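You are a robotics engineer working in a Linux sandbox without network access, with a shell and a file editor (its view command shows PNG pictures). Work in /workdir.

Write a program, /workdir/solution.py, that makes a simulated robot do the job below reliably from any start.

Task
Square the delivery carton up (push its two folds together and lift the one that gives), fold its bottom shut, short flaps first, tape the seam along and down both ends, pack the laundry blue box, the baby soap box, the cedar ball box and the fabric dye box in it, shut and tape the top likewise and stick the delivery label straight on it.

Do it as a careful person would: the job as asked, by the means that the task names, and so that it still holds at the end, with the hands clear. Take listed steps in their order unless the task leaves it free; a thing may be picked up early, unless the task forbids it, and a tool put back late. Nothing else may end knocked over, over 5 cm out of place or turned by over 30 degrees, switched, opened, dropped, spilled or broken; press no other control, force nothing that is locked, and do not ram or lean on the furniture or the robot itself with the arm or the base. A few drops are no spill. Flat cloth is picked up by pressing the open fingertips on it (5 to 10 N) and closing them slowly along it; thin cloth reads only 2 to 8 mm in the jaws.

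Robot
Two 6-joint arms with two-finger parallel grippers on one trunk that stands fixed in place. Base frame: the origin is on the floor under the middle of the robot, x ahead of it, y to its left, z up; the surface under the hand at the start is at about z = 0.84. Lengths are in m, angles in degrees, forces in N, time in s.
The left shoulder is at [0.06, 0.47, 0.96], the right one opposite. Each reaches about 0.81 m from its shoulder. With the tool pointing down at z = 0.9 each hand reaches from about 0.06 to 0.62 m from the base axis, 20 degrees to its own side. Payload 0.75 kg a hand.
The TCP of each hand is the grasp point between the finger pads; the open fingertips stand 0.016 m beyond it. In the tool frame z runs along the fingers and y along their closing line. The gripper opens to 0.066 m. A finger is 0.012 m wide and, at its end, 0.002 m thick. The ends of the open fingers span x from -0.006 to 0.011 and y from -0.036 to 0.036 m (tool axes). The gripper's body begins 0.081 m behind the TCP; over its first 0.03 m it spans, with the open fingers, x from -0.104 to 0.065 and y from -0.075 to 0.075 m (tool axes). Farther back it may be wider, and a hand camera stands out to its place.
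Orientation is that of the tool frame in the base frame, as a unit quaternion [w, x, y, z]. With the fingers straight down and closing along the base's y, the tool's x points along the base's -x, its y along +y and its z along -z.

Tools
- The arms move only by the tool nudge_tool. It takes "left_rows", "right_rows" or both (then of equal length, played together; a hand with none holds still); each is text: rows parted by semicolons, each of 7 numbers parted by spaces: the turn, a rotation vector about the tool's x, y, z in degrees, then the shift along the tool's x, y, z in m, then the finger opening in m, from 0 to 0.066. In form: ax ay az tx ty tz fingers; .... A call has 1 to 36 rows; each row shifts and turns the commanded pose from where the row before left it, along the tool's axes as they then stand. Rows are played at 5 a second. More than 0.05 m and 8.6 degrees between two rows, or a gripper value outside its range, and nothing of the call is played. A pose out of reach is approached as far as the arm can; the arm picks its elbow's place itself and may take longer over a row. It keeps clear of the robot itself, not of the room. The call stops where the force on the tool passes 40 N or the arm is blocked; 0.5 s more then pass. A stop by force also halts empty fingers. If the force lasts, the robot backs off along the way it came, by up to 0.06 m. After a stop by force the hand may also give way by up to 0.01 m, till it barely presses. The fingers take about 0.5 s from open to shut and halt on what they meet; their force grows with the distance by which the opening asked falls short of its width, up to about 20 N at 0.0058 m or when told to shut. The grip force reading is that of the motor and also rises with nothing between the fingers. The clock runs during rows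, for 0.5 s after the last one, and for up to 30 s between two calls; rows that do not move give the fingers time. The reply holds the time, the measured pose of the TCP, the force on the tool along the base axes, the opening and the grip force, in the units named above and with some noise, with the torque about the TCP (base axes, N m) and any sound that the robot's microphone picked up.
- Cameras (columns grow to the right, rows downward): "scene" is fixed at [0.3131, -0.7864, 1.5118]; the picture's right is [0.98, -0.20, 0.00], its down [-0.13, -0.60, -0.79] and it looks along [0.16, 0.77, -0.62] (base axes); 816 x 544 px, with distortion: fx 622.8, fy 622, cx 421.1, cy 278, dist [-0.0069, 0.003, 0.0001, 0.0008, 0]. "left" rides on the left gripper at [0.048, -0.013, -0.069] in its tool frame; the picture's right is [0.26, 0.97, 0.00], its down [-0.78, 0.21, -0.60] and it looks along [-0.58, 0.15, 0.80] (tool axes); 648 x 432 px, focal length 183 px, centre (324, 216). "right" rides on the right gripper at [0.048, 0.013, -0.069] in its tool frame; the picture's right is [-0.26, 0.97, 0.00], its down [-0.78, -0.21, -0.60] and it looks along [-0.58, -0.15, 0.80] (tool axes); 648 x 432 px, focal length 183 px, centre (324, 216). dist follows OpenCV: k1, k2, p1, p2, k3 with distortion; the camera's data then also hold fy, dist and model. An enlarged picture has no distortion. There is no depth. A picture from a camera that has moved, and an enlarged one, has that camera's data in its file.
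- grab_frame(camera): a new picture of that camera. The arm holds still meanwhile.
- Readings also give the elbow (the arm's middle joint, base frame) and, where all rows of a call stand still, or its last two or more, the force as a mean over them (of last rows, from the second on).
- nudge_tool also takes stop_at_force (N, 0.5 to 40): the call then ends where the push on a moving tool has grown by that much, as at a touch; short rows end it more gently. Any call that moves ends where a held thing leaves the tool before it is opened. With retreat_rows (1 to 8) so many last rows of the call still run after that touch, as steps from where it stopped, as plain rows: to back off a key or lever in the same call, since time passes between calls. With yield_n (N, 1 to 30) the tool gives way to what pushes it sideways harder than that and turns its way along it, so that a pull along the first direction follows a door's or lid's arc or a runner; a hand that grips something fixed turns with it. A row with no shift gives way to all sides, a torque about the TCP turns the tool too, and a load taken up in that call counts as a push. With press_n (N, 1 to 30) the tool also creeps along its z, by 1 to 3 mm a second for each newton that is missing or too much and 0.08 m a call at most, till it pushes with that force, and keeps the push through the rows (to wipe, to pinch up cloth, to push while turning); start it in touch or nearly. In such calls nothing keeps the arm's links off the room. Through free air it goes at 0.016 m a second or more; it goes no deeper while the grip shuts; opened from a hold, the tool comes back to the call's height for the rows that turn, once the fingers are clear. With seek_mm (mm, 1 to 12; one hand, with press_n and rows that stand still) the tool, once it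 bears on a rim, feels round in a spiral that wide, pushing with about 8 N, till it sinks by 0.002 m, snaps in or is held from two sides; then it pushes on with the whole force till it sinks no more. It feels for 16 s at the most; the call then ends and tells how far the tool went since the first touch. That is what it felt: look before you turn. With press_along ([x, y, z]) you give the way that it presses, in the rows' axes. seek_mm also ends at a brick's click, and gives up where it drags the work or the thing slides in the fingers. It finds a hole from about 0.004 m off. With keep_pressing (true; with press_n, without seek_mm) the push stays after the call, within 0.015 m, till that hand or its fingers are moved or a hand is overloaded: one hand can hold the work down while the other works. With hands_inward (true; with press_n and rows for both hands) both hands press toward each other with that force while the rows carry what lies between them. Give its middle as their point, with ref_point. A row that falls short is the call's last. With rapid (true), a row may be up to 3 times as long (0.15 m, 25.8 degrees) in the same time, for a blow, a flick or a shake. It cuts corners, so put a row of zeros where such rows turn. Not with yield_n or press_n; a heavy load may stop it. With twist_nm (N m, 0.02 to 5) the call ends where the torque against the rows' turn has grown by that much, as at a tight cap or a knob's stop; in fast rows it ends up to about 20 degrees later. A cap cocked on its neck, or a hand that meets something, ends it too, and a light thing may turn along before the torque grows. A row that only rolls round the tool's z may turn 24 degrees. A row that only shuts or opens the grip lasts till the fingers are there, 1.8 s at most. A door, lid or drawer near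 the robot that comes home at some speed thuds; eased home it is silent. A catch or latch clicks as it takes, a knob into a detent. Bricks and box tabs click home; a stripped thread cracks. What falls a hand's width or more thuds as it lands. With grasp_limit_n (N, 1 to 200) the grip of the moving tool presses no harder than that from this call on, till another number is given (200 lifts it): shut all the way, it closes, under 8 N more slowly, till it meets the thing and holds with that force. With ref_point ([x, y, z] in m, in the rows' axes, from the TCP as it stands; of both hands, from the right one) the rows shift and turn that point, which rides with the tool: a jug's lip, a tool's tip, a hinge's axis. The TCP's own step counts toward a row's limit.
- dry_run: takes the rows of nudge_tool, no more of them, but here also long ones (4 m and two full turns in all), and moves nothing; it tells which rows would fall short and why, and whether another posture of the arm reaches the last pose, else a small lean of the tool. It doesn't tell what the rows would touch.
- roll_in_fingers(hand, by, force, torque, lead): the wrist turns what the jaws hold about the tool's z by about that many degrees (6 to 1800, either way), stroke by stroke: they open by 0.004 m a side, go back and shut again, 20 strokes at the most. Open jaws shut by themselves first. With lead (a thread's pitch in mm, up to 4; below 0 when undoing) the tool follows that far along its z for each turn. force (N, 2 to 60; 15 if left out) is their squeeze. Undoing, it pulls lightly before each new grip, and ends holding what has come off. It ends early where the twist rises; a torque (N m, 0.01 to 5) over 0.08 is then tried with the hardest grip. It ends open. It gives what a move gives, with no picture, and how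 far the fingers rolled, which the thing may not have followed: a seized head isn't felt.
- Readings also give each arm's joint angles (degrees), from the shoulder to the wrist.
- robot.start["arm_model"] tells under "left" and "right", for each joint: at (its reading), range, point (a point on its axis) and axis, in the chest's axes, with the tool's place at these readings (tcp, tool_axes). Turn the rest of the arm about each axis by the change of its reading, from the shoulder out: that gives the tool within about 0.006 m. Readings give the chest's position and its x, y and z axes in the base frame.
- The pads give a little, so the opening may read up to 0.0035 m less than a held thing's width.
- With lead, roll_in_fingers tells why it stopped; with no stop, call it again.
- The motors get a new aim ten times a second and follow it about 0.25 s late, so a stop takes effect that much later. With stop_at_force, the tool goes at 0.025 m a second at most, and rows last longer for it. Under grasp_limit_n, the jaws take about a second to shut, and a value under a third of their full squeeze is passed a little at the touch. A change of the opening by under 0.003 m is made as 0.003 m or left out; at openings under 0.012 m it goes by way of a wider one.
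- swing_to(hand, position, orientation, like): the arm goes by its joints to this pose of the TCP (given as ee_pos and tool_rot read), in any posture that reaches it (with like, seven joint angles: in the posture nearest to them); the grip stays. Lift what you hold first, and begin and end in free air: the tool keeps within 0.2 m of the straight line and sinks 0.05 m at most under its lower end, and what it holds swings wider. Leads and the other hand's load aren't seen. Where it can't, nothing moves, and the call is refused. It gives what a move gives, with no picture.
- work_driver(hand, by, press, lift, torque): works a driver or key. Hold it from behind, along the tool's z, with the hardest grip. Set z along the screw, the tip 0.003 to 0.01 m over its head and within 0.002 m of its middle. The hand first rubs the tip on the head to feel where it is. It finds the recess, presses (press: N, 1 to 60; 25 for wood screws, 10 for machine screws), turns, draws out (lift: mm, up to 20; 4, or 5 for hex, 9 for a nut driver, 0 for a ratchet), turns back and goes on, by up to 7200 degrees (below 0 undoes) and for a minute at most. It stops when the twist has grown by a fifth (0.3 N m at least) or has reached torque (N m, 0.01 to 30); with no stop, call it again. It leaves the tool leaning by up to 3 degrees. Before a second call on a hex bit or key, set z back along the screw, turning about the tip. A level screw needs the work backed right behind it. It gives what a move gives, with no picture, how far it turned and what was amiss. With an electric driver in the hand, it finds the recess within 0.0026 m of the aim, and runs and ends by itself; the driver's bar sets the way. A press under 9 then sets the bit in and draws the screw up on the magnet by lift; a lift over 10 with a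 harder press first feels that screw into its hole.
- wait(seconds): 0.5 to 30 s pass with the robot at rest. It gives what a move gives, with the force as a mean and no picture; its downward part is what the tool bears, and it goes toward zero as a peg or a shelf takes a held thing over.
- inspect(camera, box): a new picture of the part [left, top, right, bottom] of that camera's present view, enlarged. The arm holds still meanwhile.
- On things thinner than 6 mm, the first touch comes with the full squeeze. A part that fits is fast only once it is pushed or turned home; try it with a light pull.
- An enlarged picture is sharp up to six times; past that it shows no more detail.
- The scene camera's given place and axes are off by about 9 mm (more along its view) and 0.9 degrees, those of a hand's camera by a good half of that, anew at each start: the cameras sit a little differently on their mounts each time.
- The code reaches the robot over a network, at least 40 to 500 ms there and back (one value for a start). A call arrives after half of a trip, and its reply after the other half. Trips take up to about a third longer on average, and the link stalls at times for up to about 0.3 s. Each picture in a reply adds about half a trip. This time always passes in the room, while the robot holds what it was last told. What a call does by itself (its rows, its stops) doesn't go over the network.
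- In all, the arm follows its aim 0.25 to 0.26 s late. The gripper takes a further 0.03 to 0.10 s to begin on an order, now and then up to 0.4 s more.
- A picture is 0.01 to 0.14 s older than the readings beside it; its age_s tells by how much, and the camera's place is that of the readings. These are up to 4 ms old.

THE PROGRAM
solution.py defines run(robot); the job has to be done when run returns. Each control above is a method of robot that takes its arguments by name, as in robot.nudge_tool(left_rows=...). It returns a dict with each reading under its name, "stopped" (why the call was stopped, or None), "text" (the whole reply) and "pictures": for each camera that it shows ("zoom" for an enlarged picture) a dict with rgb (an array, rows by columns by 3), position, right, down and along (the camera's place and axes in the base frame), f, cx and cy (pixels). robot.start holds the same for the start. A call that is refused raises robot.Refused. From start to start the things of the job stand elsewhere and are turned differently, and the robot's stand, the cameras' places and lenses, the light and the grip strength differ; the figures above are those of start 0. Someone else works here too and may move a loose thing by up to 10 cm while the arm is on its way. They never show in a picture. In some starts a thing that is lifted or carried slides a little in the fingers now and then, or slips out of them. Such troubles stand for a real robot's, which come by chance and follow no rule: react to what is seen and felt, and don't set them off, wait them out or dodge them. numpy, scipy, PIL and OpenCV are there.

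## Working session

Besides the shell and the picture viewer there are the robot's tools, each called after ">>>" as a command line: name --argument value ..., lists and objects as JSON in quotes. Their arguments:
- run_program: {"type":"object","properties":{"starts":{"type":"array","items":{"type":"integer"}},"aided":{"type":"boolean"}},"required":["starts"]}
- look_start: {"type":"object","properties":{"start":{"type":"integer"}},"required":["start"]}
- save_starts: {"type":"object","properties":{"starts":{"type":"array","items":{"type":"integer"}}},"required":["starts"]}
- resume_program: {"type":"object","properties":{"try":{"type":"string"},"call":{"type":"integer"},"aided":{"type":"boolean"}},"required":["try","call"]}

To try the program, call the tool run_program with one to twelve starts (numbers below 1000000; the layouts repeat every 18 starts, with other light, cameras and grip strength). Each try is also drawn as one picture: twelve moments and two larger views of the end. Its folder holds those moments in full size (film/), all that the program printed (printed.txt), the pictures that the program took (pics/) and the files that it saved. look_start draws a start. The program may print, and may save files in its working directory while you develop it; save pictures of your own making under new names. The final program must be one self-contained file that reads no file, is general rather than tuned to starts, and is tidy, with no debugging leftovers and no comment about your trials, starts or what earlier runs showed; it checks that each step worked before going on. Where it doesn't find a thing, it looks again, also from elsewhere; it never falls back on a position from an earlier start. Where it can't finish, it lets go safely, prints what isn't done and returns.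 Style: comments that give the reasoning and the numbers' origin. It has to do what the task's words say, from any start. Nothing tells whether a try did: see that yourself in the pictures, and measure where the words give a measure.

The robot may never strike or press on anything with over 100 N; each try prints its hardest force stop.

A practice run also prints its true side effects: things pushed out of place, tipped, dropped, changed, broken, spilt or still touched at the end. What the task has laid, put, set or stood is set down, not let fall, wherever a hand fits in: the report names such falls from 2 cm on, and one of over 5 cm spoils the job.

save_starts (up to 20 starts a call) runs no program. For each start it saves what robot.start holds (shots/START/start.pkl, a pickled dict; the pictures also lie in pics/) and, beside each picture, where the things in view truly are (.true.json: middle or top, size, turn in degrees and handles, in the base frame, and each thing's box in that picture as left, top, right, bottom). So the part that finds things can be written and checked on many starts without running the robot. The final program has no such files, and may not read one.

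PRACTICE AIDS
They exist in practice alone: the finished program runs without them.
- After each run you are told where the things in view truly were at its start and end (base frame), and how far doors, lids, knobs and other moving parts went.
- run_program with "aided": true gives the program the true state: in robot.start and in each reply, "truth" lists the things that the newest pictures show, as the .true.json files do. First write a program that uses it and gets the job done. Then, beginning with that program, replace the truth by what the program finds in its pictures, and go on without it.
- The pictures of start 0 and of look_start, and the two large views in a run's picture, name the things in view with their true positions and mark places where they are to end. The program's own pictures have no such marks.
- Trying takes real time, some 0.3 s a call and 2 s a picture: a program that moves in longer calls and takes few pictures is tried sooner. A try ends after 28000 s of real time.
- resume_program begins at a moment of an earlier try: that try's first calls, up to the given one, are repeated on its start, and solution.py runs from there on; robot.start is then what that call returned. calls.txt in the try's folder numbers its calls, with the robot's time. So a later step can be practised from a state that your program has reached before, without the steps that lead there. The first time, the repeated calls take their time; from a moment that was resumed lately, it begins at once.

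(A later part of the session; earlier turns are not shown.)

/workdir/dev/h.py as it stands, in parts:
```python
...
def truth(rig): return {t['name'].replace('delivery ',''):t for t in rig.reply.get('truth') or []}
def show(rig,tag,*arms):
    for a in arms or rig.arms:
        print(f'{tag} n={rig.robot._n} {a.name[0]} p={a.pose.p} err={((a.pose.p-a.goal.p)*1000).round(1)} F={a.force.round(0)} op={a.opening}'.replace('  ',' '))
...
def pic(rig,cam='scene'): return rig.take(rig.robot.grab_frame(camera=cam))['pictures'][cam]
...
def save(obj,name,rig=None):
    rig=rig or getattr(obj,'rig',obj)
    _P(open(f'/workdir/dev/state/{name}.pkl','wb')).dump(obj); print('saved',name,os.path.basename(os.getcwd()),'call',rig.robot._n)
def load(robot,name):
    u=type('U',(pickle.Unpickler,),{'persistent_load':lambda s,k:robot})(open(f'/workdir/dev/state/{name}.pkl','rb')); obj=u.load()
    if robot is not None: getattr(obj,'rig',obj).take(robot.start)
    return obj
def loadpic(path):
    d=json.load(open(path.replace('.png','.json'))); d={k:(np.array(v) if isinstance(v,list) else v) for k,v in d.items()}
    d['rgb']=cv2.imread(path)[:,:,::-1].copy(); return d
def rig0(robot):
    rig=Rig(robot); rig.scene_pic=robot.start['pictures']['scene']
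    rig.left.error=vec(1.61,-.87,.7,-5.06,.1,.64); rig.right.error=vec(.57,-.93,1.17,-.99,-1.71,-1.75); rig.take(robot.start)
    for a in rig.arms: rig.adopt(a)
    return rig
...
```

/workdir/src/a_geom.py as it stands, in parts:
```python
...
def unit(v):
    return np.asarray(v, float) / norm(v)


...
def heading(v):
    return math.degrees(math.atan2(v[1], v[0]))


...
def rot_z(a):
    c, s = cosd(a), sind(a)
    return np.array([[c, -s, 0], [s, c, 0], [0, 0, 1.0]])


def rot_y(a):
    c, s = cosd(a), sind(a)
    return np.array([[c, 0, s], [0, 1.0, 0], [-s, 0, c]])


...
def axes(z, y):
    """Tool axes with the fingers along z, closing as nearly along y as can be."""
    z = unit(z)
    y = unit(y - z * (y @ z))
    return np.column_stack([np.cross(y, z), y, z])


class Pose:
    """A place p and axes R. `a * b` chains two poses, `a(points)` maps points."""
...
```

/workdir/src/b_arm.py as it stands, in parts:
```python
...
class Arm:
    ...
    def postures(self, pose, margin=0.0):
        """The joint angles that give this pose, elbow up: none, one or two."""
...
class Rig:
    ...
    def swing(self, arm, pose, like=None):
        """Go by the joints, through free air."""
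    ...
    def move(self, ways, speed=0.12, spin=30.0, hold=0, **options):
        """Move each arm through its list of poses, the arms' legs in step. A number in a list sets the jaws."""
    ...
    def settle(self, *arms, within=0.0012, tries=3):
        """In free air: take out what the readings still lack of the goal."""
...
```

View /tmp/m.png

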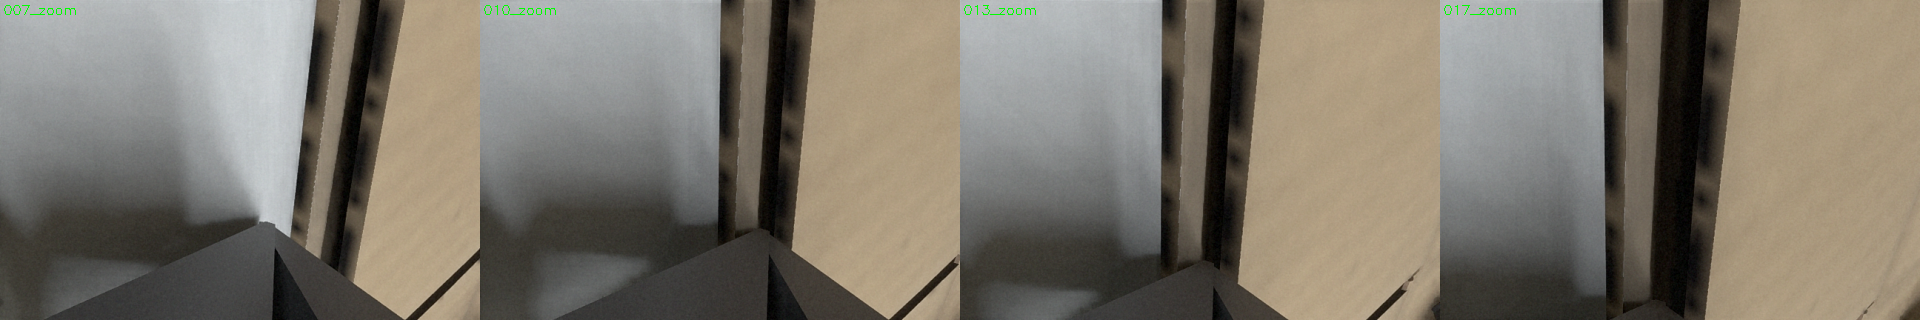

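```bash
cd /workdir; ls; ls src dev; ls runs | tail -5
```

```text
dev
pics
runs
shots
solution.py
src
start0
dev:
__pycache__
cal1.py
cal2.py
h.py
kin.py
lib.py
mont.py
obs.pkl
rect.py
state
sysid.py
vis.py

src:
__pycache__
a_geom.py
b_arm.py
022_start0
023_start0
024_start0
025_start0
026_start0
```

```bash
cd /workdir; cat src/a_geom.py src/b_arm.py; cat dev/h.py
```

```text
import itertools
import math

import cv2
import numpy as np
from scipy.ndimage import gaussian_filter1d, map_coordinates
from scipy.optimize import least_squares

# ---------------------------------------------------------------- geometry

X, Y, Z = np.eye(3)
EYE = np.eye(3)


class Trouble(Exception):
    """A step could not be done or did not hold."""


def vec(*values):
    return np.array(values, float)


def norm(v):
    return float(np.linalg.norm(v))


def unit(v):
    return np.asarray(v, float) / norm(v)


def sind(a):
    return math.sin(math.radians(a))


def cosd(a):
    return math.cos(math.radians(a))


def wrap(a, period=360.0):
    return (a + period / 2) % period - period / 2


def heading(v):
    return math.degrees(math.atan2(v[1], v[0]))


def turn(rotvec):
    """Rotation matrix of a rotation vector given in degrees."""
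    return cv2.Rodrigues(np.radians(np.asarray(rotvec, float)))[0]


def turn_of(R):
    """Rotation vector of a matrix, in degrees."""
    s = vec(R[2, 1] - R[1, 2], R[0, 2] - R[2, 0], R[1, 0] - R[0, 1]) / 2
    c = (np.trace(R) - 1) / 2
    if c > -0.9:
        return np.degrees(s * (math.atan2(norm(s), c) / norm(s) if norm(s) > 1e-12 else 1.0))
    return np.degrees(cv2.Rodrigues(R)[0].ravel())


def rot_z(a):
    c, s = cosd(a), sind(a)
    return np.array([[c, -s, 0], [s, c, 0], [0, 0, 1.0]])


def rot_y(a):
    c, s = cosd(a), sind(a)
    return np.array([[c, 0, s], [0, 1.0, 0], [-s, 0, c]])


def rot_x(a):
    c, s = cosd(a), sind(a)
    return np.array([[1.0, 0, 0], [0, c, -s], [0, s, c]])


def from_quat(q):
    s = norm(q[1:])
    return turn(np.asarray(q[1:]) / s * 2 * math.degrees(math.atan2(s, q[0]))) if s > 1e-9 else EYE


def to_quat(R):
    v = turn_of(R)
    a = norm(v)
    return [cosd(a / 2)] + [float(c) for c in v / max(a, 1e-9) * sind(a / 2)]


def aim(azimuth, dip, roll=0.0):
    """Tool axes with the fingers toward `azimuth`, `dip` below level; at roll 0 the jaws close level."""
    return rot_z(azimuth) @ rot_y(90 + dip) @ rot_z(roll)


def axes(z, y):
    """Tool axes with the fingers along z, closing as nearly along y as can be."""
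    z = unit(z)
    y = unit(y - z * (y @ z))
    return np.column_stack([np.cross(y, z), y, z])


class Pose:
    """A place p and axes R. `a * b` chains two poses, `a(points)` maps points."""

    def __init__(self, p=(0, 0, 0), R=EYE):
        self.p, self.R = np.asarray(p, float), R

    def __mul__(self, other):
        return Pose(self.p + self.R @ other.p, self.R @ other.R)

    def __call__(self, points):
        return np.asarray(points, float) @ self.R.T + self.p

    def __add__(self, shift):
        return Pose(self.p + shift, self.R)

    def __sub__(self, shift):
        return Pose(self.p - shift, self.R)

    def inv(self):
        return Pose(-self.R.T @ self.p, self.R.T)

    def ahead(self, distance):
        return self + self.R[:, 2] * distance

    def turned(self, rotvec, about):
        R = turn(rotvec)
        return Pose(about + R @ (self.p - about), R @ self.R)

    def toward(self, other, share):
        return Pose(self.p + (other.p - self.p) * share, self.R @ turn(turn_of(self.R.T @ other.R) * share))


CORNERS = np.array(list(itertools.product((-1, 1), repeat=3)), float)
EDGES = [(a, b) for a in range(8) for b in range(a + 1, 8) if np.abs(CORNERS[a] - CORNERS[b]).sum() == 2]


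def block(centre, size, R=EYE):
    """The eight corners of a cuboid; things are modelled as arrays of these."""
    return np.asarray(centre, float) + (CORNERS * np.asarray(size) / 2) @ R.T


def span(x, y, z):
    return block([np.mean(x), np.mean(y), np.mean(z)], [x[1] - x[0], y[1] - y[0], z[1] - z[0]])


def half_axes(blocks):
    return np.stack([blocks[:, 4] - blocks[:, 0], blocks[:, 2] - blocks[:, 0], blocks[:, 1] - blocks[:, 0]], 1) / 2


def ray_hits(origin, points, blocks, limit=np.inf):
    """Whether each ray from origin through a point meets a block within `limit` times its length."""
    if not len(blocks) or not len(points):
        return np.zeros(len(points), bool)
    E = half_axes(blocks)
    E = E / (E * E).sum(2, keepdims=True)
    start = np.einsum('bij,bj->bi', E, origin - blocks.mean(1))[:, None]
    step = (points - origin) @ E.transpose(0, 2, 1)
    step = np.where(np.abs(step) < 1e-9, 1e-9, step)
    t0, t1 = (-1 - start) / step, (1 - start) / step
    near, far = np.minimum(t0, t1).max(2), np.maximum(t0, t1).min(2)
    return ((near < far) & (far > 0) & (near < limit)).any(0)


def distances(points, blocks):
    """Signed distance of every point from every block: an array of blocks by points."""
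    E = half_axes(blocks)
    half = np.linalg.norm(E, axis=2)
    d = np.abs((points[None] - blocks.mean(1)[:, None]) @ (E / half[..., None]).transpose(0, 2, 1)) - half[:, None]
    return np.linalg.norm(np.maximum(d, 0), axis=2) + np.minimum(d.max(2), 0)
from a_geom import *
# ---------------------------------------------------------------- the arms

# Link lengths and joint ranges as robot.start["arm_model"] gives them, taken back to all joints at zero.
UPPER_ARM, FOREARM, HAND = vec(0.0595, 0, 0.3), 0.3, 0.2
JOINT_LOW, JOINT_HIGH = vec(-175, -104, 2, -175, -105, -175), vec(175, 70, 178, 175, 126, 175)
LINKS = ((rot_z, 2, 0 * X), (rot_y, 1, 0 * X), (rot_y, 1, UPPER_ARM), (rot_z, 2, 0.2 * Z), (rot_y, 1, 0.1 * Z),
         (rot_z, 2, 0.07 * Z))
# Mass (kg) and its centre for the links after the waist: typical for an arm of this build.
MASSES = ((1, 0.80, vec(0.02, 0, 0.227)), (2, 0.39, 0.105 * Z), (3, 0.27, 0.05 * Z), (4, 0.13, 0.047 * Z),
          (5, 0.60, vec(-0.015, 0, 0.045)))
# A joint rests off its command by SAG per N m of weight, and trails it by STICK plus DRAG per N m
# (degrees, fitted to the readings against the commands).
SAG = vec(0, 0.22, 0.12, 0.55, 0.25, 0.3)
STICK = vec(0.16, 0.50, 0.35, 0.22, 0.26, 0.19)
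DRAG = vec(0, 0.10, 0.04, 0, 0, 0)
OPEN = 0.066
TIP = 0.016  # the fingertips stand this far beyond the TCP


def finger_points(opening):
    """Points on both fingers in tool axes: 12 mm wide at the tip, 52 mm wide and 20 mm thick at the root."""
    profile = ((TIP, 0.006, 0, 0.002), (0.006, 0.009, 0.001, 0.007), (-0.006, 0.013, 0.002, 0.012),
               (-0.02, 0.017, 0.004, 0.018), (-0.035, 0.021, 0.005, 0.024), (-0.05, 0.027, 0.007, 0.027),
               (-0.07, 0.021, 0.007, 0.027))
    return np.array([(0.002 + sx * wide, sy * (opening / 2 + y), z) for z, wide, inner, outer in profile
                     for y in (inner, outer) for sx in (-1, 0, 1) for sy in (-1, 1)])


# The finger rail, the motor, the camera block on its bracket, and the wrist (tool axes, measured in pictures).
HAND_BLOCKS = np.array([span((-0.025, 0.027), (-0.075, 0.075), (-0.097, -0.072)),
                        span((-0.038, 0.015), (-0.035, 0.035), (-0.13, -0.08)),
                        span((-0.07, -0.035), (-0.02, 0.02), (-0.132, -0.108)),
                        span((-0.107, -0.064), (-0.023, 0.023), (-0.135, -0.09)),
                        span((-0.025, 0.025), (-0.03, 0.03), (-0.2, -0.13))])


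def edge_points(blocks, step=0.018):
    points = []
    for B in blocks:
        for a, b in EDGES:
            points += list(np.linspace(B[a], B[b], 2 + int(norm(B[a] - B[b]) / step)))
    return np.unique(np.round(points, 5), axis=0)


def rod(a, b, width):
    along = unit(b - a)
    return block((a + b) / 2, (width, width, norm(b - a)), axes(along, X if abs(along[0]) < 0.9 else Y))


class Arm:
    """One arm. Poses and joint angles here are true ones; `error` is what the motors' readings lack."""

    def __init__(self, name):
        self.name = name
        self.side = 1 if name == 'left' else -1
        self.shoulder = vec(0.06, 0.47 * self.side, 0.96)
        self.signs = vec(-self.side, 1, 1, -self.side, 1, -self.side)  # the left arm's roll joints count backward
        self.error = np.zeros(6)
        self.mount = np.zeros(6)  # the hand camera's shift (mm) and turn (degrees) on its mount
        stalk = span((0.025, 0.064), (-0.013 * self.side - 0.012, -0.013 * self.side + 0.012), (-0.088, -0.064))
        self.blocks = np.concatenate([HAND_BLOCKS, [stalk]])
        self.body = edge_points(self.blocks)
        self.load = None  # (mass, centre in tool axes) of what is carried
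        self.grip = OPEN
        self.trail = np.zeros(6)  # per joint, from -1 to 1: the way it last moved
        self.trim = np.zeros(6)  # what the model of sag and friction lacks at the present place
        self.read = self.q = self.pose = self.force = self.opening = self.goal = self.q_goal = self.sent = None

    def frames(self, q):
        """Each joint's point, the axes after it and its own axis; and the tool's pose."""
        p, R, joints = self.shoulder, EYE, []
        for angle, (rot, axis, offset) in zip(q, LINKS):
            p = p + R @ offset
            R = R @ rot(angle)
            joints.append((p, R, R[:, axis]))
        return joints, Pose(p + R[:, 2] * (HAND - 0.07), R)

    def forward(self, q):
        return self.frames(q)[1]

    def stretch(self, pose):
        """Distance from shoulder to wrist; the arm is straight at 0.606 m."""
        return norm(pose.p - pose.R[:, 2] * HAND - self.shoulder)

    def postures(self, pose, margin=0.0):
        """The joint angles that give this pose, elbow up: none, one or two."""
        w = pose.p - pose.R[:, 2] * HAND - self.shoulder
        upper = norm(UPPER_ARM)
        c = (w @ w - upper ** 2 - FOREARM ** 2) / (2 * upper * FOREARM)
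        if abs(c) > 1:
            return []
        bend, crank = math.acos(c), math.atan2(UPPER_ARM[0], UPPER_ARM[2])
        lean = math.atan2(math.hypot(w[0], w[1]), w[2]) - math.atan2(FOREARM * math.sin(bend), upper + FOREARM * c)
        arm = np.degrees([math.atan2(w[1], w[0]), lean - crank, bend + crank])
        M = (rot_z(arm[0]) @ rot_y(arm[1] + arm[2])).T @ pose.R
        found = [np.r_[arm, np.degrees([math.atan2(s * M[1, 2], s * M[0, 2]),
                                        math.atan2(s * math.hypot(M[0, 2], M[1, 2]), M[2, 2]),
                                        math.atan2(s * M[2, 1], -s * M[2, 0])])] for s in (1, -1)]
        return [q for q in found if (q - self.error > JOINT_LOW + margin).all()
                and (q - self.error < JOINT_HIGH - margin).all()]

    def posture(self, pose, like):
        return min(self.postures(pose, 1.0), key=lambda q: np.abs(q - like).sum(), default=None)

    def weight(self, q):
        """The torque of gravity about each joint."""
        joints, tool = self.frames(q)
        masses = [(link, mass, joints[link][0] + joints[link][1] @ centre) for link, mass, centre in MASSES]
        if self.load:
            masses.append((5, self.load[0], tool(self.load[1])))
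        return vec(*[sum(9.81 * mass * (axis[1] * (at[0] - p[0]) - axis[0] * (at[1] - p[1]))
                         for link, mass, at in masses if link >= j) for j, (p, _, axis) in enumerate(joints)])

    def command(self, q):
        """The pose to command so that the arm truly comes to q, against its sag and friction."""
        torque = self.weight(q)
        return self.forward(q - self.error - SAG * torque + self.trail * (STICK + DRAG * np.abs(torque)) + self.trim)

    def points(self, pose, opening=None, fingers=True):
        tips = finger_points(self.grip if opening is None else opening)
        return pose(np.concatenate([self.body, tips]) if fingers else self.body)

    def limbs(self, q):
        """Upper arm, forearm and wrist housing as blocks."""
        joints = self.frames(q)[0]
        elbow, wrist, R = joints[2][0], joints[4][0], joints[3][1]
        return np.array([rod(self.shoulder, elbow, 0.07), rod(elbow, wrist, 0.055),
                         block(wrist + R @ vec(0, 0, -0.015), (0.075, 0.085, 0.09), R)])

    def solid(self, q, opening=None):
        """The whole arm as blocks."""
        half = (self.grip if opening is None else opening) / 2
        fingers = [span((0.002 - wide, 0.002 + wide), sorted((s * (half + inner), s * (half + outer))), z)
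                   for s in (-1, 1) for wide, inner, outer, z in ((0.011, 0, 0.009, (0, TIP)),
                                                                  (0.019, 0.002, 0.02, (-0.028, 0)),
                                                                  (0.027, 0.004, 0.027, (-0.072, -0.028)))]
        return np.concatenate([self.limbs(q), self.forward(q)(np.concatenate([self.blocks, fingers]))])


class Rig:
    """Both arms, driven in true poses."""

    def __init__(self, robot):
        self.robot = robot
        self.left, self.right = self.arms = Arm('left'), Arm('right')
        self.reply = None
        self.take(robot.start)
        for arm in self.arms:
            arm.grip = arm.opening
            self.adopt(arm)

    def take(self, reply):
        self.reply = reply
        for arm in self.arms:
            if arm.name + '_ee_pos' in reply:
                angles = reply[arm.name + '_joint angles']
                arm.read = vec(*angles[:2], *angles[3:]) * arm.signs
                arm.told = Pose(reply[arm.name + '_ee_pos'], from_quat(reply[arm.name + '_tool_rot']))
                arm.force = vec(*reply.get(arm.name + '_mean force', reply[arm.name + '_contact_force']))
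                arm.opening = reply[arm.name + '_opening']
            arm.q = arm.read + arm.error
            arm.pose = arm.forward(arm.q) + (arm.told.p - arm.forward(arm.read).p)
        return reply

    def adopt(self, arm):
        """After a stop the command lies where the tool is read."""
        arm.goal, arm.q_goal, arm.sent = arm.pose, arm.q, arm.told
        arm.trim = np.zeros(6)

    def swing(self, arm, pose, like=None):
        """Go by the joints, through free air."""
        q = arm.posture(pose, arm.q * vec(1, 1, 1, 0.5, 1, 0.5) if like is None else like)
        if q is None:
            raise Trouble(f'the {arm.name} hand cannot reach {pose.p.round(3)}')
        arm.trail, arm.trim = np.clip((q - arm.q) / 2, -1, 1), np.zeros(6)
        sent, angles = arm.command(q), [float(a) for a in (q - arm.error) * arm.signs]
        reply = self.take(self.robot.swing_to(hand=arm.name, position=[float(c) for c in sent.p],
                                              orientation=to_quat(sent.R), like=angles[:2] + [0.0] + angles[2:]))
        arm.goal, arm.q_goal, arm.sent = pose, q, sent
        if reply['stopped']:
            self.adopt(arm)
            raise Trouble(f'the {arm.name} arm was stopped on its way: {reply["stopped"]}')

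    def rows(self, arm, path):
        """Turn true poses into the rows of nudge_tool."""
        rows = []
        for pose, grip in path:
            q = arm.posture(pose, arm.q_goal)
            if q is None or np.abs(q - arm.q_goal).max() > 60:
                raise Trouble(f'the {arm.name} hand cannot reach {pose.p.round(3)}')
            step = q - arm.q_goal
            arm.trail = np.clip(arm.trail + step / 0.12, -1, 1)
            arm.trim = arm.trim * math.exp(-np.abs(step).max() / 25)
            sent = arm.command(q)
            local = arm.sent.inv() * sent
            spin = turn_of(local.R)
            parts = math.ceil(max(norm(local.p) / 0.048, norm(spin) / 8.3, 1e-6))
            for k in range(parts):
                shift = turn(-spin * k / parts) @ local.p / parts
                rows.append('%.4f %.4f %.4f %.6f %.6f %.6f %.4f' % (*spin / parts, *shift, grip))
            arm.goal, arm.q_goal, arm.sent, arm.grip = pose, q, sent, grip
        return rows

    def move(self, ways, speed=0.12, spin=30.0, hold=0, **options):
        """Move each arm through its list of poses, the arms' legs in step. A number in a list sets the jaws."""
        ways = {arm: way if isinstance(way, list) else [way] for arm, way in ways.items()}
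        state = {arm: (arm.goal, arm.grip) for arm in ways}
        paths = {arm: [] for arm in ways}
        for leg in range(max(map(len, ways.values()))):
            ends, count = {}, 1
            for arm, way in ways.items():
                item = way[min(leg, len(way) - 1)]
                pose, grip = state[arm]
                ends[arm] = (item if isinstance(item, tuple) else (item, grip) if isinstance(item, Pose)
                             else (pose, item))
                step = pose.inv() * ends[arm][0]
                count = max(count, math.ceil(5 * max(norm(step.p) / speed, norm(turn_of(step.R)) / spin) - 1e-6),
                            3 if ends[arm][1] != grip else 1)
            for arm in ways:
                paths[arm] += [(state[arm][0].toward(ends[arm][0], k / count), ends[arm][1])
                               for k in range(1, count + 1)]
            state = ends
        saved = {arm: dict(vars(arm)) for arm in ways}
        try:
            steps = [{arm: self.rows(arm, [paths[arm][min(k, len(paths[arm]) - 1)]]) for arm in ways}
                     for k in range(len(paths[next(iter(ways))]) + hold)]
        except Trouble:
            for arm in ways:
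                vars(arm).update(saved[arm])
            raise
        rows = {arm: [] for arm in ways}
        for step in steps:
            count = max(map(len, step.values()))
            for arm, some in step.items():
                rows[arm] += some + ['0 0 0 0 0 0 ' + some[-1].split()[-1]] * (count - len(some))
        for first in range(0, len(rows[next(iter(ways))]), 36):
            text = {arm.name + '_rows': '; '.join(rows[arm][first:first + 36]) for arm in ways}
            reply = self.take(self.robot.nudge_tool(**text, **options))
            if reply['stopped']:
                for arm in ways:
                    self.adopt(arm)
                raise Trouble(f'a move was stopped: {reply["stopped"]}')

    def settle(self, *arms, within=0.0012, tries=3):
        """In free air: take out what the readings still lack of the goal."""
        for _ in range(tries):
            off = [arm for arm in arms if norm(arm.goal.p - arm.pose.p) > within]
            if not off:
                return
            for arm in off:
                lack = arm.q_goal - arm.q
                lack = np.where(np.abs(lack) > 0.07, np.clip(lack, -2, 2), 0)
                onward = lack * arm.trail > 0.5 * np.abs(lack)
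                arm.trim = arm.trim + np.where(onward, lack, 0)
                arm.trail = np.where(lack != 0, np.sign(lack), arm.trail)
            self.move({arm: arm.goal for arm in off})
import sys,pickle,os,json,glob,time
sys.path.insert(0,'/workdir/src')
for _m in sorted(glob.glob('/workdir/src/[a-z]_*.py')): exec('from %s import *'%os.path.basename(_m)[:-3])
np.set_printoptions(precision=3,suppress=True,linewidth=170)
def truth(rig): return {t['name'].replace('delivery ',''):t for t in rig.reply.get('truth') or []}
def show(rig,tag,*arms):
    for a in arms or rig.arms:
        print(f'{tag} n={rig.robot._n} {a.name[0]} p={a.pose.p} err={((a.pose.p-a.goal.p)*1000).round(1)} F={a.force.round(0)} op={a.opening}'.replace('  ',' '))
def tcarton(rig,tag=''):
    T=truth(rig); o=[]
    for k,t in T.items():
        if k.startswith('carton') and 'now' in t: o.append(''.join(w[0] for w in k.split()[1:])+'=%.0f'%t['now'])
    c=T.get('carton'); i=T.get('carton inside')
    print(tag,'carton',c and (c['centre'],c['yaw'],c['tilt']),'in',i and (i['top'],i['yaw']),' '.join(sorted(o)))
def tthing(rig,name,tag=''):
    t=truth(rig).get(name); print(tag,name,t and [t.get(k) for k in('centre','yaw','tilt','handles','size')])
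def pic(rig,cam='scene'): return rig.take(rig.robot.grab_frame(camera=cam))['pictures'][cam]
def zoomat(rig,P,half=80,cam='scene',ref=None):
    ref=ref or rig.scene_pic; d=np.asarray(P)-ref['position']; z=d@ref['along']
    u,v=ref['cx']+ref['f']*(d@ref['right'])/z,ref['cy']+ref['f']*(d@ref['down'])/z; H,W=ref['rgb'].shape[:2]
    u=np.clip(u,half*1.5,W-half*1.5); v=np.clip(v,half,H-half)
    return rig.take(rig.robot.inspect(camera=cam,box=[int(u-half*1.5),int(v-half),int(u+half*1.5),int(v+half)]))['pictures']['zoom']
class _P(pickle.Pickler):
    def persistent_id(s,o): return 'robot' if type(o).__name__=='Robot' else None
def save(obj,name,rig=None):
    rig=rig or getattr(obj,'rig',obj)
    _P(open(f'/workdir/dev/state/{name}.pkl','wb')).dump(obj); print('saved',name,os.path.basename(os.getcwd()),'call',rig.robot._n)
def load(robot,name):
    u=type('U',(pickle.Unpickler,),{'persistent_load':lambda s,k:robot})(open(f'/workdir/dev/state/{name}.pkl','rb')); obj=u.load()
    if robot is not None: getattr(obj,'rig',obj).take(robot.start)
    return obj
def loadpic(path):
    d=json.load(open(path.replace('.png','.json'))); d={k:(np.array(v) if isinstance(v,list) else v) for k,v in d.items()}
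    d['rgb']=cv2.imread(path)[:,:,::-1].copy(); return d
def rig0(robot):
    rig=Rig(robot); rig.scene_pic=robot.start['pictures']['scene']
    rig.left.error=vec(1.61,-.87,.7,-5.06,.1,.64); rig.right.error=vec(.57,-.93,1.17,-.99,-1.71,-1.75); rig.take(robot.start)
    for a in rig.arms: rig.adopt(a)
    return rig
def tip(p,R): return Pose(np.asarray(p)-R[:,2]*TIP,R)
def tgun(rig,tag=''):
    t=truth(rig).get('red tape gun')
    if not t: print(tag,'gun unseen'); return
    a=rig.right; P=a.pose.inv(); print(tag,'gun',t['centre'],t['yaw'],t['tilt'],'in tool: c',(P(t['centre'])*1000).round(),'h',(P(t['handles'][0])*1000).round(),'op',a.opening)
ROLLER=vec(.141,-.0495,0)
def gun_in_tool(rig):
    t=truth(rig)['red tape gun']; P=rig.right.pose.inv(); c=P(t['centre']); h=P(t['handles'][0])
    u=unit(c-h-.0165*Y); w=unit(np.cross(u,Y)); return Pose(c,np.column_stack([u,np.cross(w,u),w]))
def gun_at(p,saz,lam):
    s=rot_z(saz)@X; u=-cosd(lam)*Z-sind(lam)*s; v=-cosd(lam)*s+sind(lam)*Z; R=np.column_stack([u,v,np.cross(u,v)])
    return Pose(np.asarray(p)-R@ROLLER,R)
```

View /workdir/start0/pics/000_scene.png

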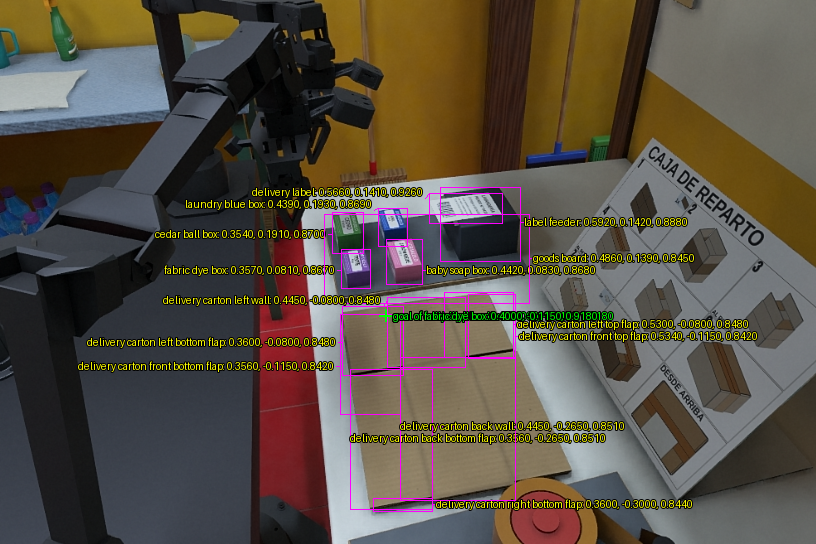

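```bash
cd /workdir; cat runs/013_start0/solution.py; echo ------; cat runs/015_start0/solution.py; echo -----; cat runs/015_start0/printed.txt | head -40; python3 -c "
import json
d=json.load(open('shots/0/pics/000_scene.true.json'))
print(type(d))
for t in (d if isinstance(d,list) else d.get('things',d)): print(t)
" | cut -c1-330
```

```text
import sys; sys.path.insert(0,'/workdir/dev')
from h import *
def run(robot):
    g=rig0(robot); L,R=g.arms
    RL=aim(-5,48,90); RR=aim(90,68)
    a=vec(.312,-.10,.8465); b=vec(.41,-.386,.842)
    print(L.postures(tip(a,RL)))
    g.swing(R,tip(b+.1*Z,RR)); g.swing(L,tip(a+.1*Z,RL))
    g.move({L:(tip(a+.02*Z,RL),0.0),R:(tip(b+.03*Z,RR),0.0)})
    g.move({L:tip(a,RL),R:tip(b,RR)},speed=.04); show(g,'down')
    g.move({L:tip(a+.012*X,RL)},speed=.03); zoomat(g,a,50)
    g.move({L:tip(a+.012*X-.012*Z,RL),R:tip(b+.018*Y,RR)},speed=.03); show(g,'in'); zoomat(g,a,50); pic(g); tcarton(g)
    def at(a): return tip((.41,-.225-.143*cosd(a),.8415+.143*sind(a)),RR)
    for a0,a1 in ((0,15),(15,30),(30,45)):
        g.move({R:[at(a) for a in np.arange(a0,a1+.1,3)]},speed=.06); show(g,str(a1),R); tcarton(g)
    pic(g); save(g,'sq45')
------
import sys; sys.path.insert(0,'/workdir/dev')
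from h import *
def run(robot):
    g=load(robot,'sq105'); L,R=g.arms
    def at(a,RR,r=.143): return tip((.41,-.225-r*cosd(a),.8415+r*sind(a)),RR)
    def RRa(a): return aim(90,np.interp(a,[45,90,130],[68,40,40]))
    def go(a0,a1):
        g.move({R:[at(a,RRa(a)) for a in np.linspace(a0,a1,2+int(abs(a1-a0)/4))]},speed=.08); show(g,str(a1),R); tcarton(g)
    go(105,55); go(55,40); go(40,25)
    go(25,120); go(120,135); pic(g)
    go(135,95); go(95,80); go(80,65); go(65,50)
    pic(g); 
    g.take(robot.wait(seconds=20)); tcarton(g)
-----
55 n=2 r p=[ 0.412 -0.315 0.973] err=[ 1.7 -0.3 0.2] F=[11. 2. 1.] op=0.0
 carton ([0.448, -0.116, 0.842], -89.0, 0) in ([0.404, -0.116, 0.919], -89.0) bbf=0 btf=0 bw=121 fbf=-0 lbf=-0 lw=59 rbf=-0 rtf=-0 rw=59
40 n=3 r p=[ 0.413 -0.342 0.951] err=[ 2.6 -1.1 3.1] F=[ 2. -3. 9.] op=0.0
 carton ([0.448, -0.115, 0.842], -89.0, 0) in ([0.404, -0.116, 0.918], -89.0) bbf=0 btf=0 bw=135 fbf=-0 lbf=-0 lw=45 rbf=-0 rtf=-0 rw=45
25 n=4 r p=[ 0.413 -0.365 0.919] err=[ 3.3 -4.2 2.1] F=[ 3. -6. 9.] op=0.0
 carton ([0.448, -0.115, 0.842], -89.0, 0) in ([0.404, -0.116, 0.918], -89.0) bbf=0 btf=0 bw=151 fbf=-0 lbf=-0 lw=29 rbf=-0 rtf=-0 rw=29
120 n=5 r p=[ 0.411 -0.166 0.975] err=[ 0.9 -0.6 -0.2] F=[-12. -8.  0.] op=0.0
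 carton ([0.449, -0.115, 0.842], -89.0, 0) in ([0.404, -0.116, 0.919], -89.0) bbf=0 btf=0 bw=57 fbf=-0 ftf=0 lbf=-0 ltf=0 lw=123 rbf=-0 rtf=-0 rw=123
135 n=6 r p=[ 0.414 -0.14  0.958] err=[ 4.4 -3.4 5.5] F=[-18. -18.  7.] op=0.0
 carton ([0.451, -0.113, 0.842], -89.0, 0) in ([0.407, -0.114, 0.919], -89.0) bbf=0 btf=-2 bw=45 fbf=-0 ftf=0 lbf=-0 ltf=5 lw=135 rbf=-0 rtf=-0 rw=135
95 n=8 r p=[ 0.411 -0.224 0.993] err=[ 1.4 0.7 -0.8] F=[13. 4. -1.] op=0.0
 carton ([0.452, -0.112, 0.842], -88.0, 0) in ([0.407, -0.113, 0.918], -88.0) bbf=0 btf=-1 bw=83 fbf=-0 ftf=0 lbf=-0 ltf=1 lw=97 rbf=-0 rtf=-0 rw=97
80 n=9 r p=[ 0.41 -0.26  0.994] err=[0.5 0.4 0.2] F=[-1. 1. -8.] op=0.0
 carton ([0.452, -0.112, 0.842], -88.0, 0) in ([0.407, -0.113, 0.918], -88.0) bbf=0 btf=-1 bw=98 fbf=-0 ftf=0 lbf=-0 ltf=1 lw=82 rbf=-0 rtf=-0 rw=82
65 n=10 r p=[ 0.41 -0.295 0.985] err=[-0.2 -0.3 1. ] F=[ 3. 1. -5.] op=0.0
 carton ([0.452, -0.112, 0.842], -88.0, 0) in ([0.407, -0.113, 0.918], -88.0) bbf=0 btf=-1 bw=101 fbf=-0 ftf=0 lbf=-0 lw=79 rbf=-0 rtf=-0 rw=79
50 n=11 r p=[ 0.411 -0.324 0.966] err=[ 0.7 -0.4 0.8] F=[2. 0. 5.] op=0.0
 carton ([0.452, -0.112, 0.842], -88.0, 0) in ([0.407, -0.113, 0.918], -88.0) bbf=0 bw=101 fbf=-0 ftf=0 lbf=-0 lw=79 rbf=-0 rtf=-0 rw=79
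 carton ([0.452, -0.112, 0.842], -88.0, 0) in ([0.407, -0.114, 0.918], -88.0) bbf=0 bw=101 fbf=-0 ftf=0 lbf=-0 lw=79 rbf=-0 rtf=-0 rw=79
<class 'dict'>
{'name': 'laundry blue box', 'centre': [0.439, 0.193, 0.869], 'size': [0.07, 0.042, 0.036], 'yaw': -89.0, 'tilt': 0, 'foot_top_z': [0.851, 0.887], 'box': [378, 208, 407, 246]}
{'name': 'delivery carton inside', 'top': [0.4, -0.115, 0.918], 'size': [0.208, 0.138], 'yaw': -90.0}
{'name': 'baby soap box', 'centre': [0.442, 0.083, 0.868], 'size': [0.08, 0.046, 0.034], 'yaw': -89.0, 'tilt': 0, 'foot_top_z': [0.851, 0.885], 'box': [386, 239, 422, 284]}
{'name': 'cedar ball box', 'centre': [0.354, 0.191, 0.87], 'size': [0.074, 0.044, 0.038], 'yaw': -89.0, 'tilt': 0, 'foot_top_z': [0.851, 0.889], 'box': [332, 212, 363, 253]}
{'name': 'fabric dye box', 'centre': [0.357, 0.081, 0.867], 'size': [0.066, 0.04, 0.032], 'yaw': -89.0, 'tilt': 0, 'foot_top_z': [0.851, 0.883], 'box': [341, 249, 370, 288]}
{'name': 'delivery label', 'centre': [0.566, 0.141, 0.926], 'size': [0.076, 0.114, 0.0], 'yaw': -89.0, 'tilt': 0, 'foot_top_z': [0.925, 0.927], 'box': [429, 193, 502, 223]}
{'name': 'delivery carton left bottom flap', 'centre': [0.36, -0.08, 0.848], 'handles': [[0.33, -0.104, 0.849]], 'moves': 'turns', 'axis': [0.0, -1.0, 0.03], 'pivot': [0.398, -0.08, 0.848], 'now': 0.0, 'shut_open': [90.0, 0.0], 'box': [342, 306, 403, 375]}
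{'name': 'goods board', 'centre': [0.486, 0.139, 0.845], 'size': [0.22, 0.34, 0.011], 'yaw': -89.0, 'tilt': 0, 'foot_top_z': [0.84, 0.851], 'box': [324, 214, 529, 303]}
{'name': 'delivery carton front bottom flap', 'centre': [0.356, -0.115, 0.842], 'handles': [[0.326, -0.079, 0.842]], 'moves': 'turns', 'axis': [0.0, 1.0, 0.0], 'pivot': [0.394, -0.115, 0.842], 'now': 0.0, 'shut_open': [90.0, 0.0], 'box': [340, 314, 400, 414]}
{'name': 'delivery carton left wall', 'centre': [0.445, -0.08, 0.848], 'moves': 'turns', 'axis': [-1.0, 0.0, 0.0], 'pivot': [0.445, -0.155, 0.849], 'now': 2.0, 'shut_open': [90.0, 0.0], 'box': [387, 297, 465, 367]}
{'name': 'delivery carton back bottom flap', 'centre': [0.356, -0.265, 0.851], 'handles': [[0.326, -0.301, 0.851]], 'moves': 'turns', 'axis': [0.0, -1.0, 0.0], 'pivot': [0.394, -0.265, 0.851], 'now': 0.0, 'shut_open': [90.0, 0.0], 'box': [350, 369, 432, 509]}
{'name': 'label feeder', 'centre': [0.592, 0.142, 0.888], 'size': [0.12, 0.118, 0.075], 'yaw': -89.0, 'tilt': 0, 'foot_top_z': [0.851, 0.926], 'box': [440, 187, 520, 261]}
{'name': 'delivery carton right bottom flap', 'centre': [0.36, -0.3, 0.844], 'handles': [[0.33, -0.276, 0.844]], 'moves': 'turns', 'axis': [0.0, 1.0, -0.03], 'pivot': [0.398, -0.3, 0.844], 'now': -0.0, 'shut_open': [90.0, 0.0], 'box': [373, 498, 432, 511]}
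{'name': 'delivery carton back wall', 'centre': [0.445, -0.265, 0.851], 'moves': 'turns', 'axis': [-1.0, 0.0, 0.0], 'pivot': [0.445, -0.375, 0.849], 'now': 178.0, 'shut_open': [90.0, 0.0], 'box': [400, 357, 515, 500]}
{'name': 'delivery carton left top flap', 'centre': [0.53, -0.08, 0.848], 'handles': [[0.56, -0.08, 0.848]], 'moves': 'turns', 'axis': [0.0, 1.0, -0.03], 'pivot': [0.492, -0.08, 0.848], 'now': 0.0, 'shut_open': [90.0, 0.0], 'box': [444, 292, 513, 357]}
{'name': 'delivery carton front top flap', 'centre': [0.534, -0.115, 0.842], 'handles': [[0.564, -0.115, 0.842]], 'moves': 'turns', 'axis': [0.0, -1.0, 0.0], 'pivot': [0.496, -0.115, 0.842], 'now': 0.0, 'shut_open': [90.0, 0.0], 'box': [468, 294, 515, 358]}
```

```bash
cd /workdir; tail -3 runs/015_start0/calls.txt | cut -c1-150; cat >> dev/h.py <<'E'
def tpose(rig):
    """carton frame from truth: x toward left wall, y toward back wall, z toward top; origin = middle of the walls when square"""
    T=truth(rig); F=vec(*T['carton']['centre']); I=vec(*T['carton inside']['top'])
    h=-unit(next(vec(*t['axis']) for k,t in T.items() if k.endswith('wall') and 'axis' in t))
    w=unit((I-F)-h*(h@(I-F))); return Pose(F+w*.0768,np.column_stack([np.cross(w,h),w,h]))
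def tshow(rig,tag=''):
    T=truth(rig); o=[]
    for k,t in T.items():
        if k.startswith('carton') and 'now' in t: o.append(''.join(w[0] for w in k.split()[1:])+'=%.0f'%t['now'])
    try: C=tpose(rig); s=f'C={C.p} seam={heading(C.R[:,0]):.0f} h={C.R[:,2].round(2)}'
    except Exception as e: s='?'
    print(tag,f'n={rig.robot._n}',s,' '.join(sorted(o)))
E
cat > solution.py <<'E'
import sys; sys.path.insert(0,'/workdir/dev')
from h import *
def run(robot):
    g=rig0(robot); L,R=g.arms; g.scene_pic=loadpic('/workdir/start0/pics/000_scene.png')
    g.move({L:L.goal+vec(-.04,0,.08),R:R.goal+vec(0,-.03,.05)}); pic(g); tshow(g)
    C=tpose(g); C=Pose(C.p-.0145*Y,C.R)
    pref={L:aim(-65,38)[:,2],R:aim(85,38)[:,2]}
    def hand(a,C,gap):
        l=C.R[:,2]*a.side; z=unit(pref[a]-l*(l@pref[a])); Rr=axes(z,l)
        n=-a.side*C.R[:,0]
        off=max(n@(Rr@vec(x,0,TIP)) for x in(-.005,.008))
        return Pose(C(vec(a.side*(.1135+gap),0,0))-n*off-(z*TIP-n*(n@z*TIP)),Rr)
    for a in g.arms: print(a.postures(hand(a,C,.03)), hand(a,C,.03).R[:,0])
    for a in g.arms: g.swing(a,hand(a,C,.03)+.08*Z)
    g.move({a:(hand(a,C,.02),.055) for a in g.arms}); g.settle(L,R); show(g,'near'); pic(g)
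    g.move({a:hand(a,C,-.007) for a in g.arms},speed=.04); show(g,'squeeze'); tshow(g)
    C1=C+.075*Z
    g.move({a:hand(a,C1,-.007) for a in g.arms},speed=.08); show(g,'up'); tshow(g); pic(g)
    def Cs(k): return Pose(C1.p+k*(vec(.42,-.13,1.0)-C1.p),rot_y(90*k)@C1.R)
    g.move({a:[hand(a,Cs(k),-.007) for k in np.linspace(0,1,16)] for a in g.arms}); show(g,'turned'); tshow(g); pic(g)
    C2=Cs(1)
    def Cs(k): return Pose(C2.p,rot_z(58*k)@C2.R)
    g.move({a:[hand(a,Cs(k),-.007) for k in np.linspace(0,1,12)] for a in g.arms}); show(g,'yawed'); tshow(g); pic(g)
    C3=Cs(1); C3=C3+Z*(.964-C3.p[2])
    g.move({a:hand(a,C3,-.007) for a in g.arms},speed=.04); show(g,'down'); tshow(g)
    g.move({a:hand(a,C3,.02) for a in g.arms},speed=.04); tshow(g); pic(g)
    save(g,'stood')
E
```

```text
28 45.3 s nudge_tool
29 45.4 s grab_frame
30 66.1 s wait
```

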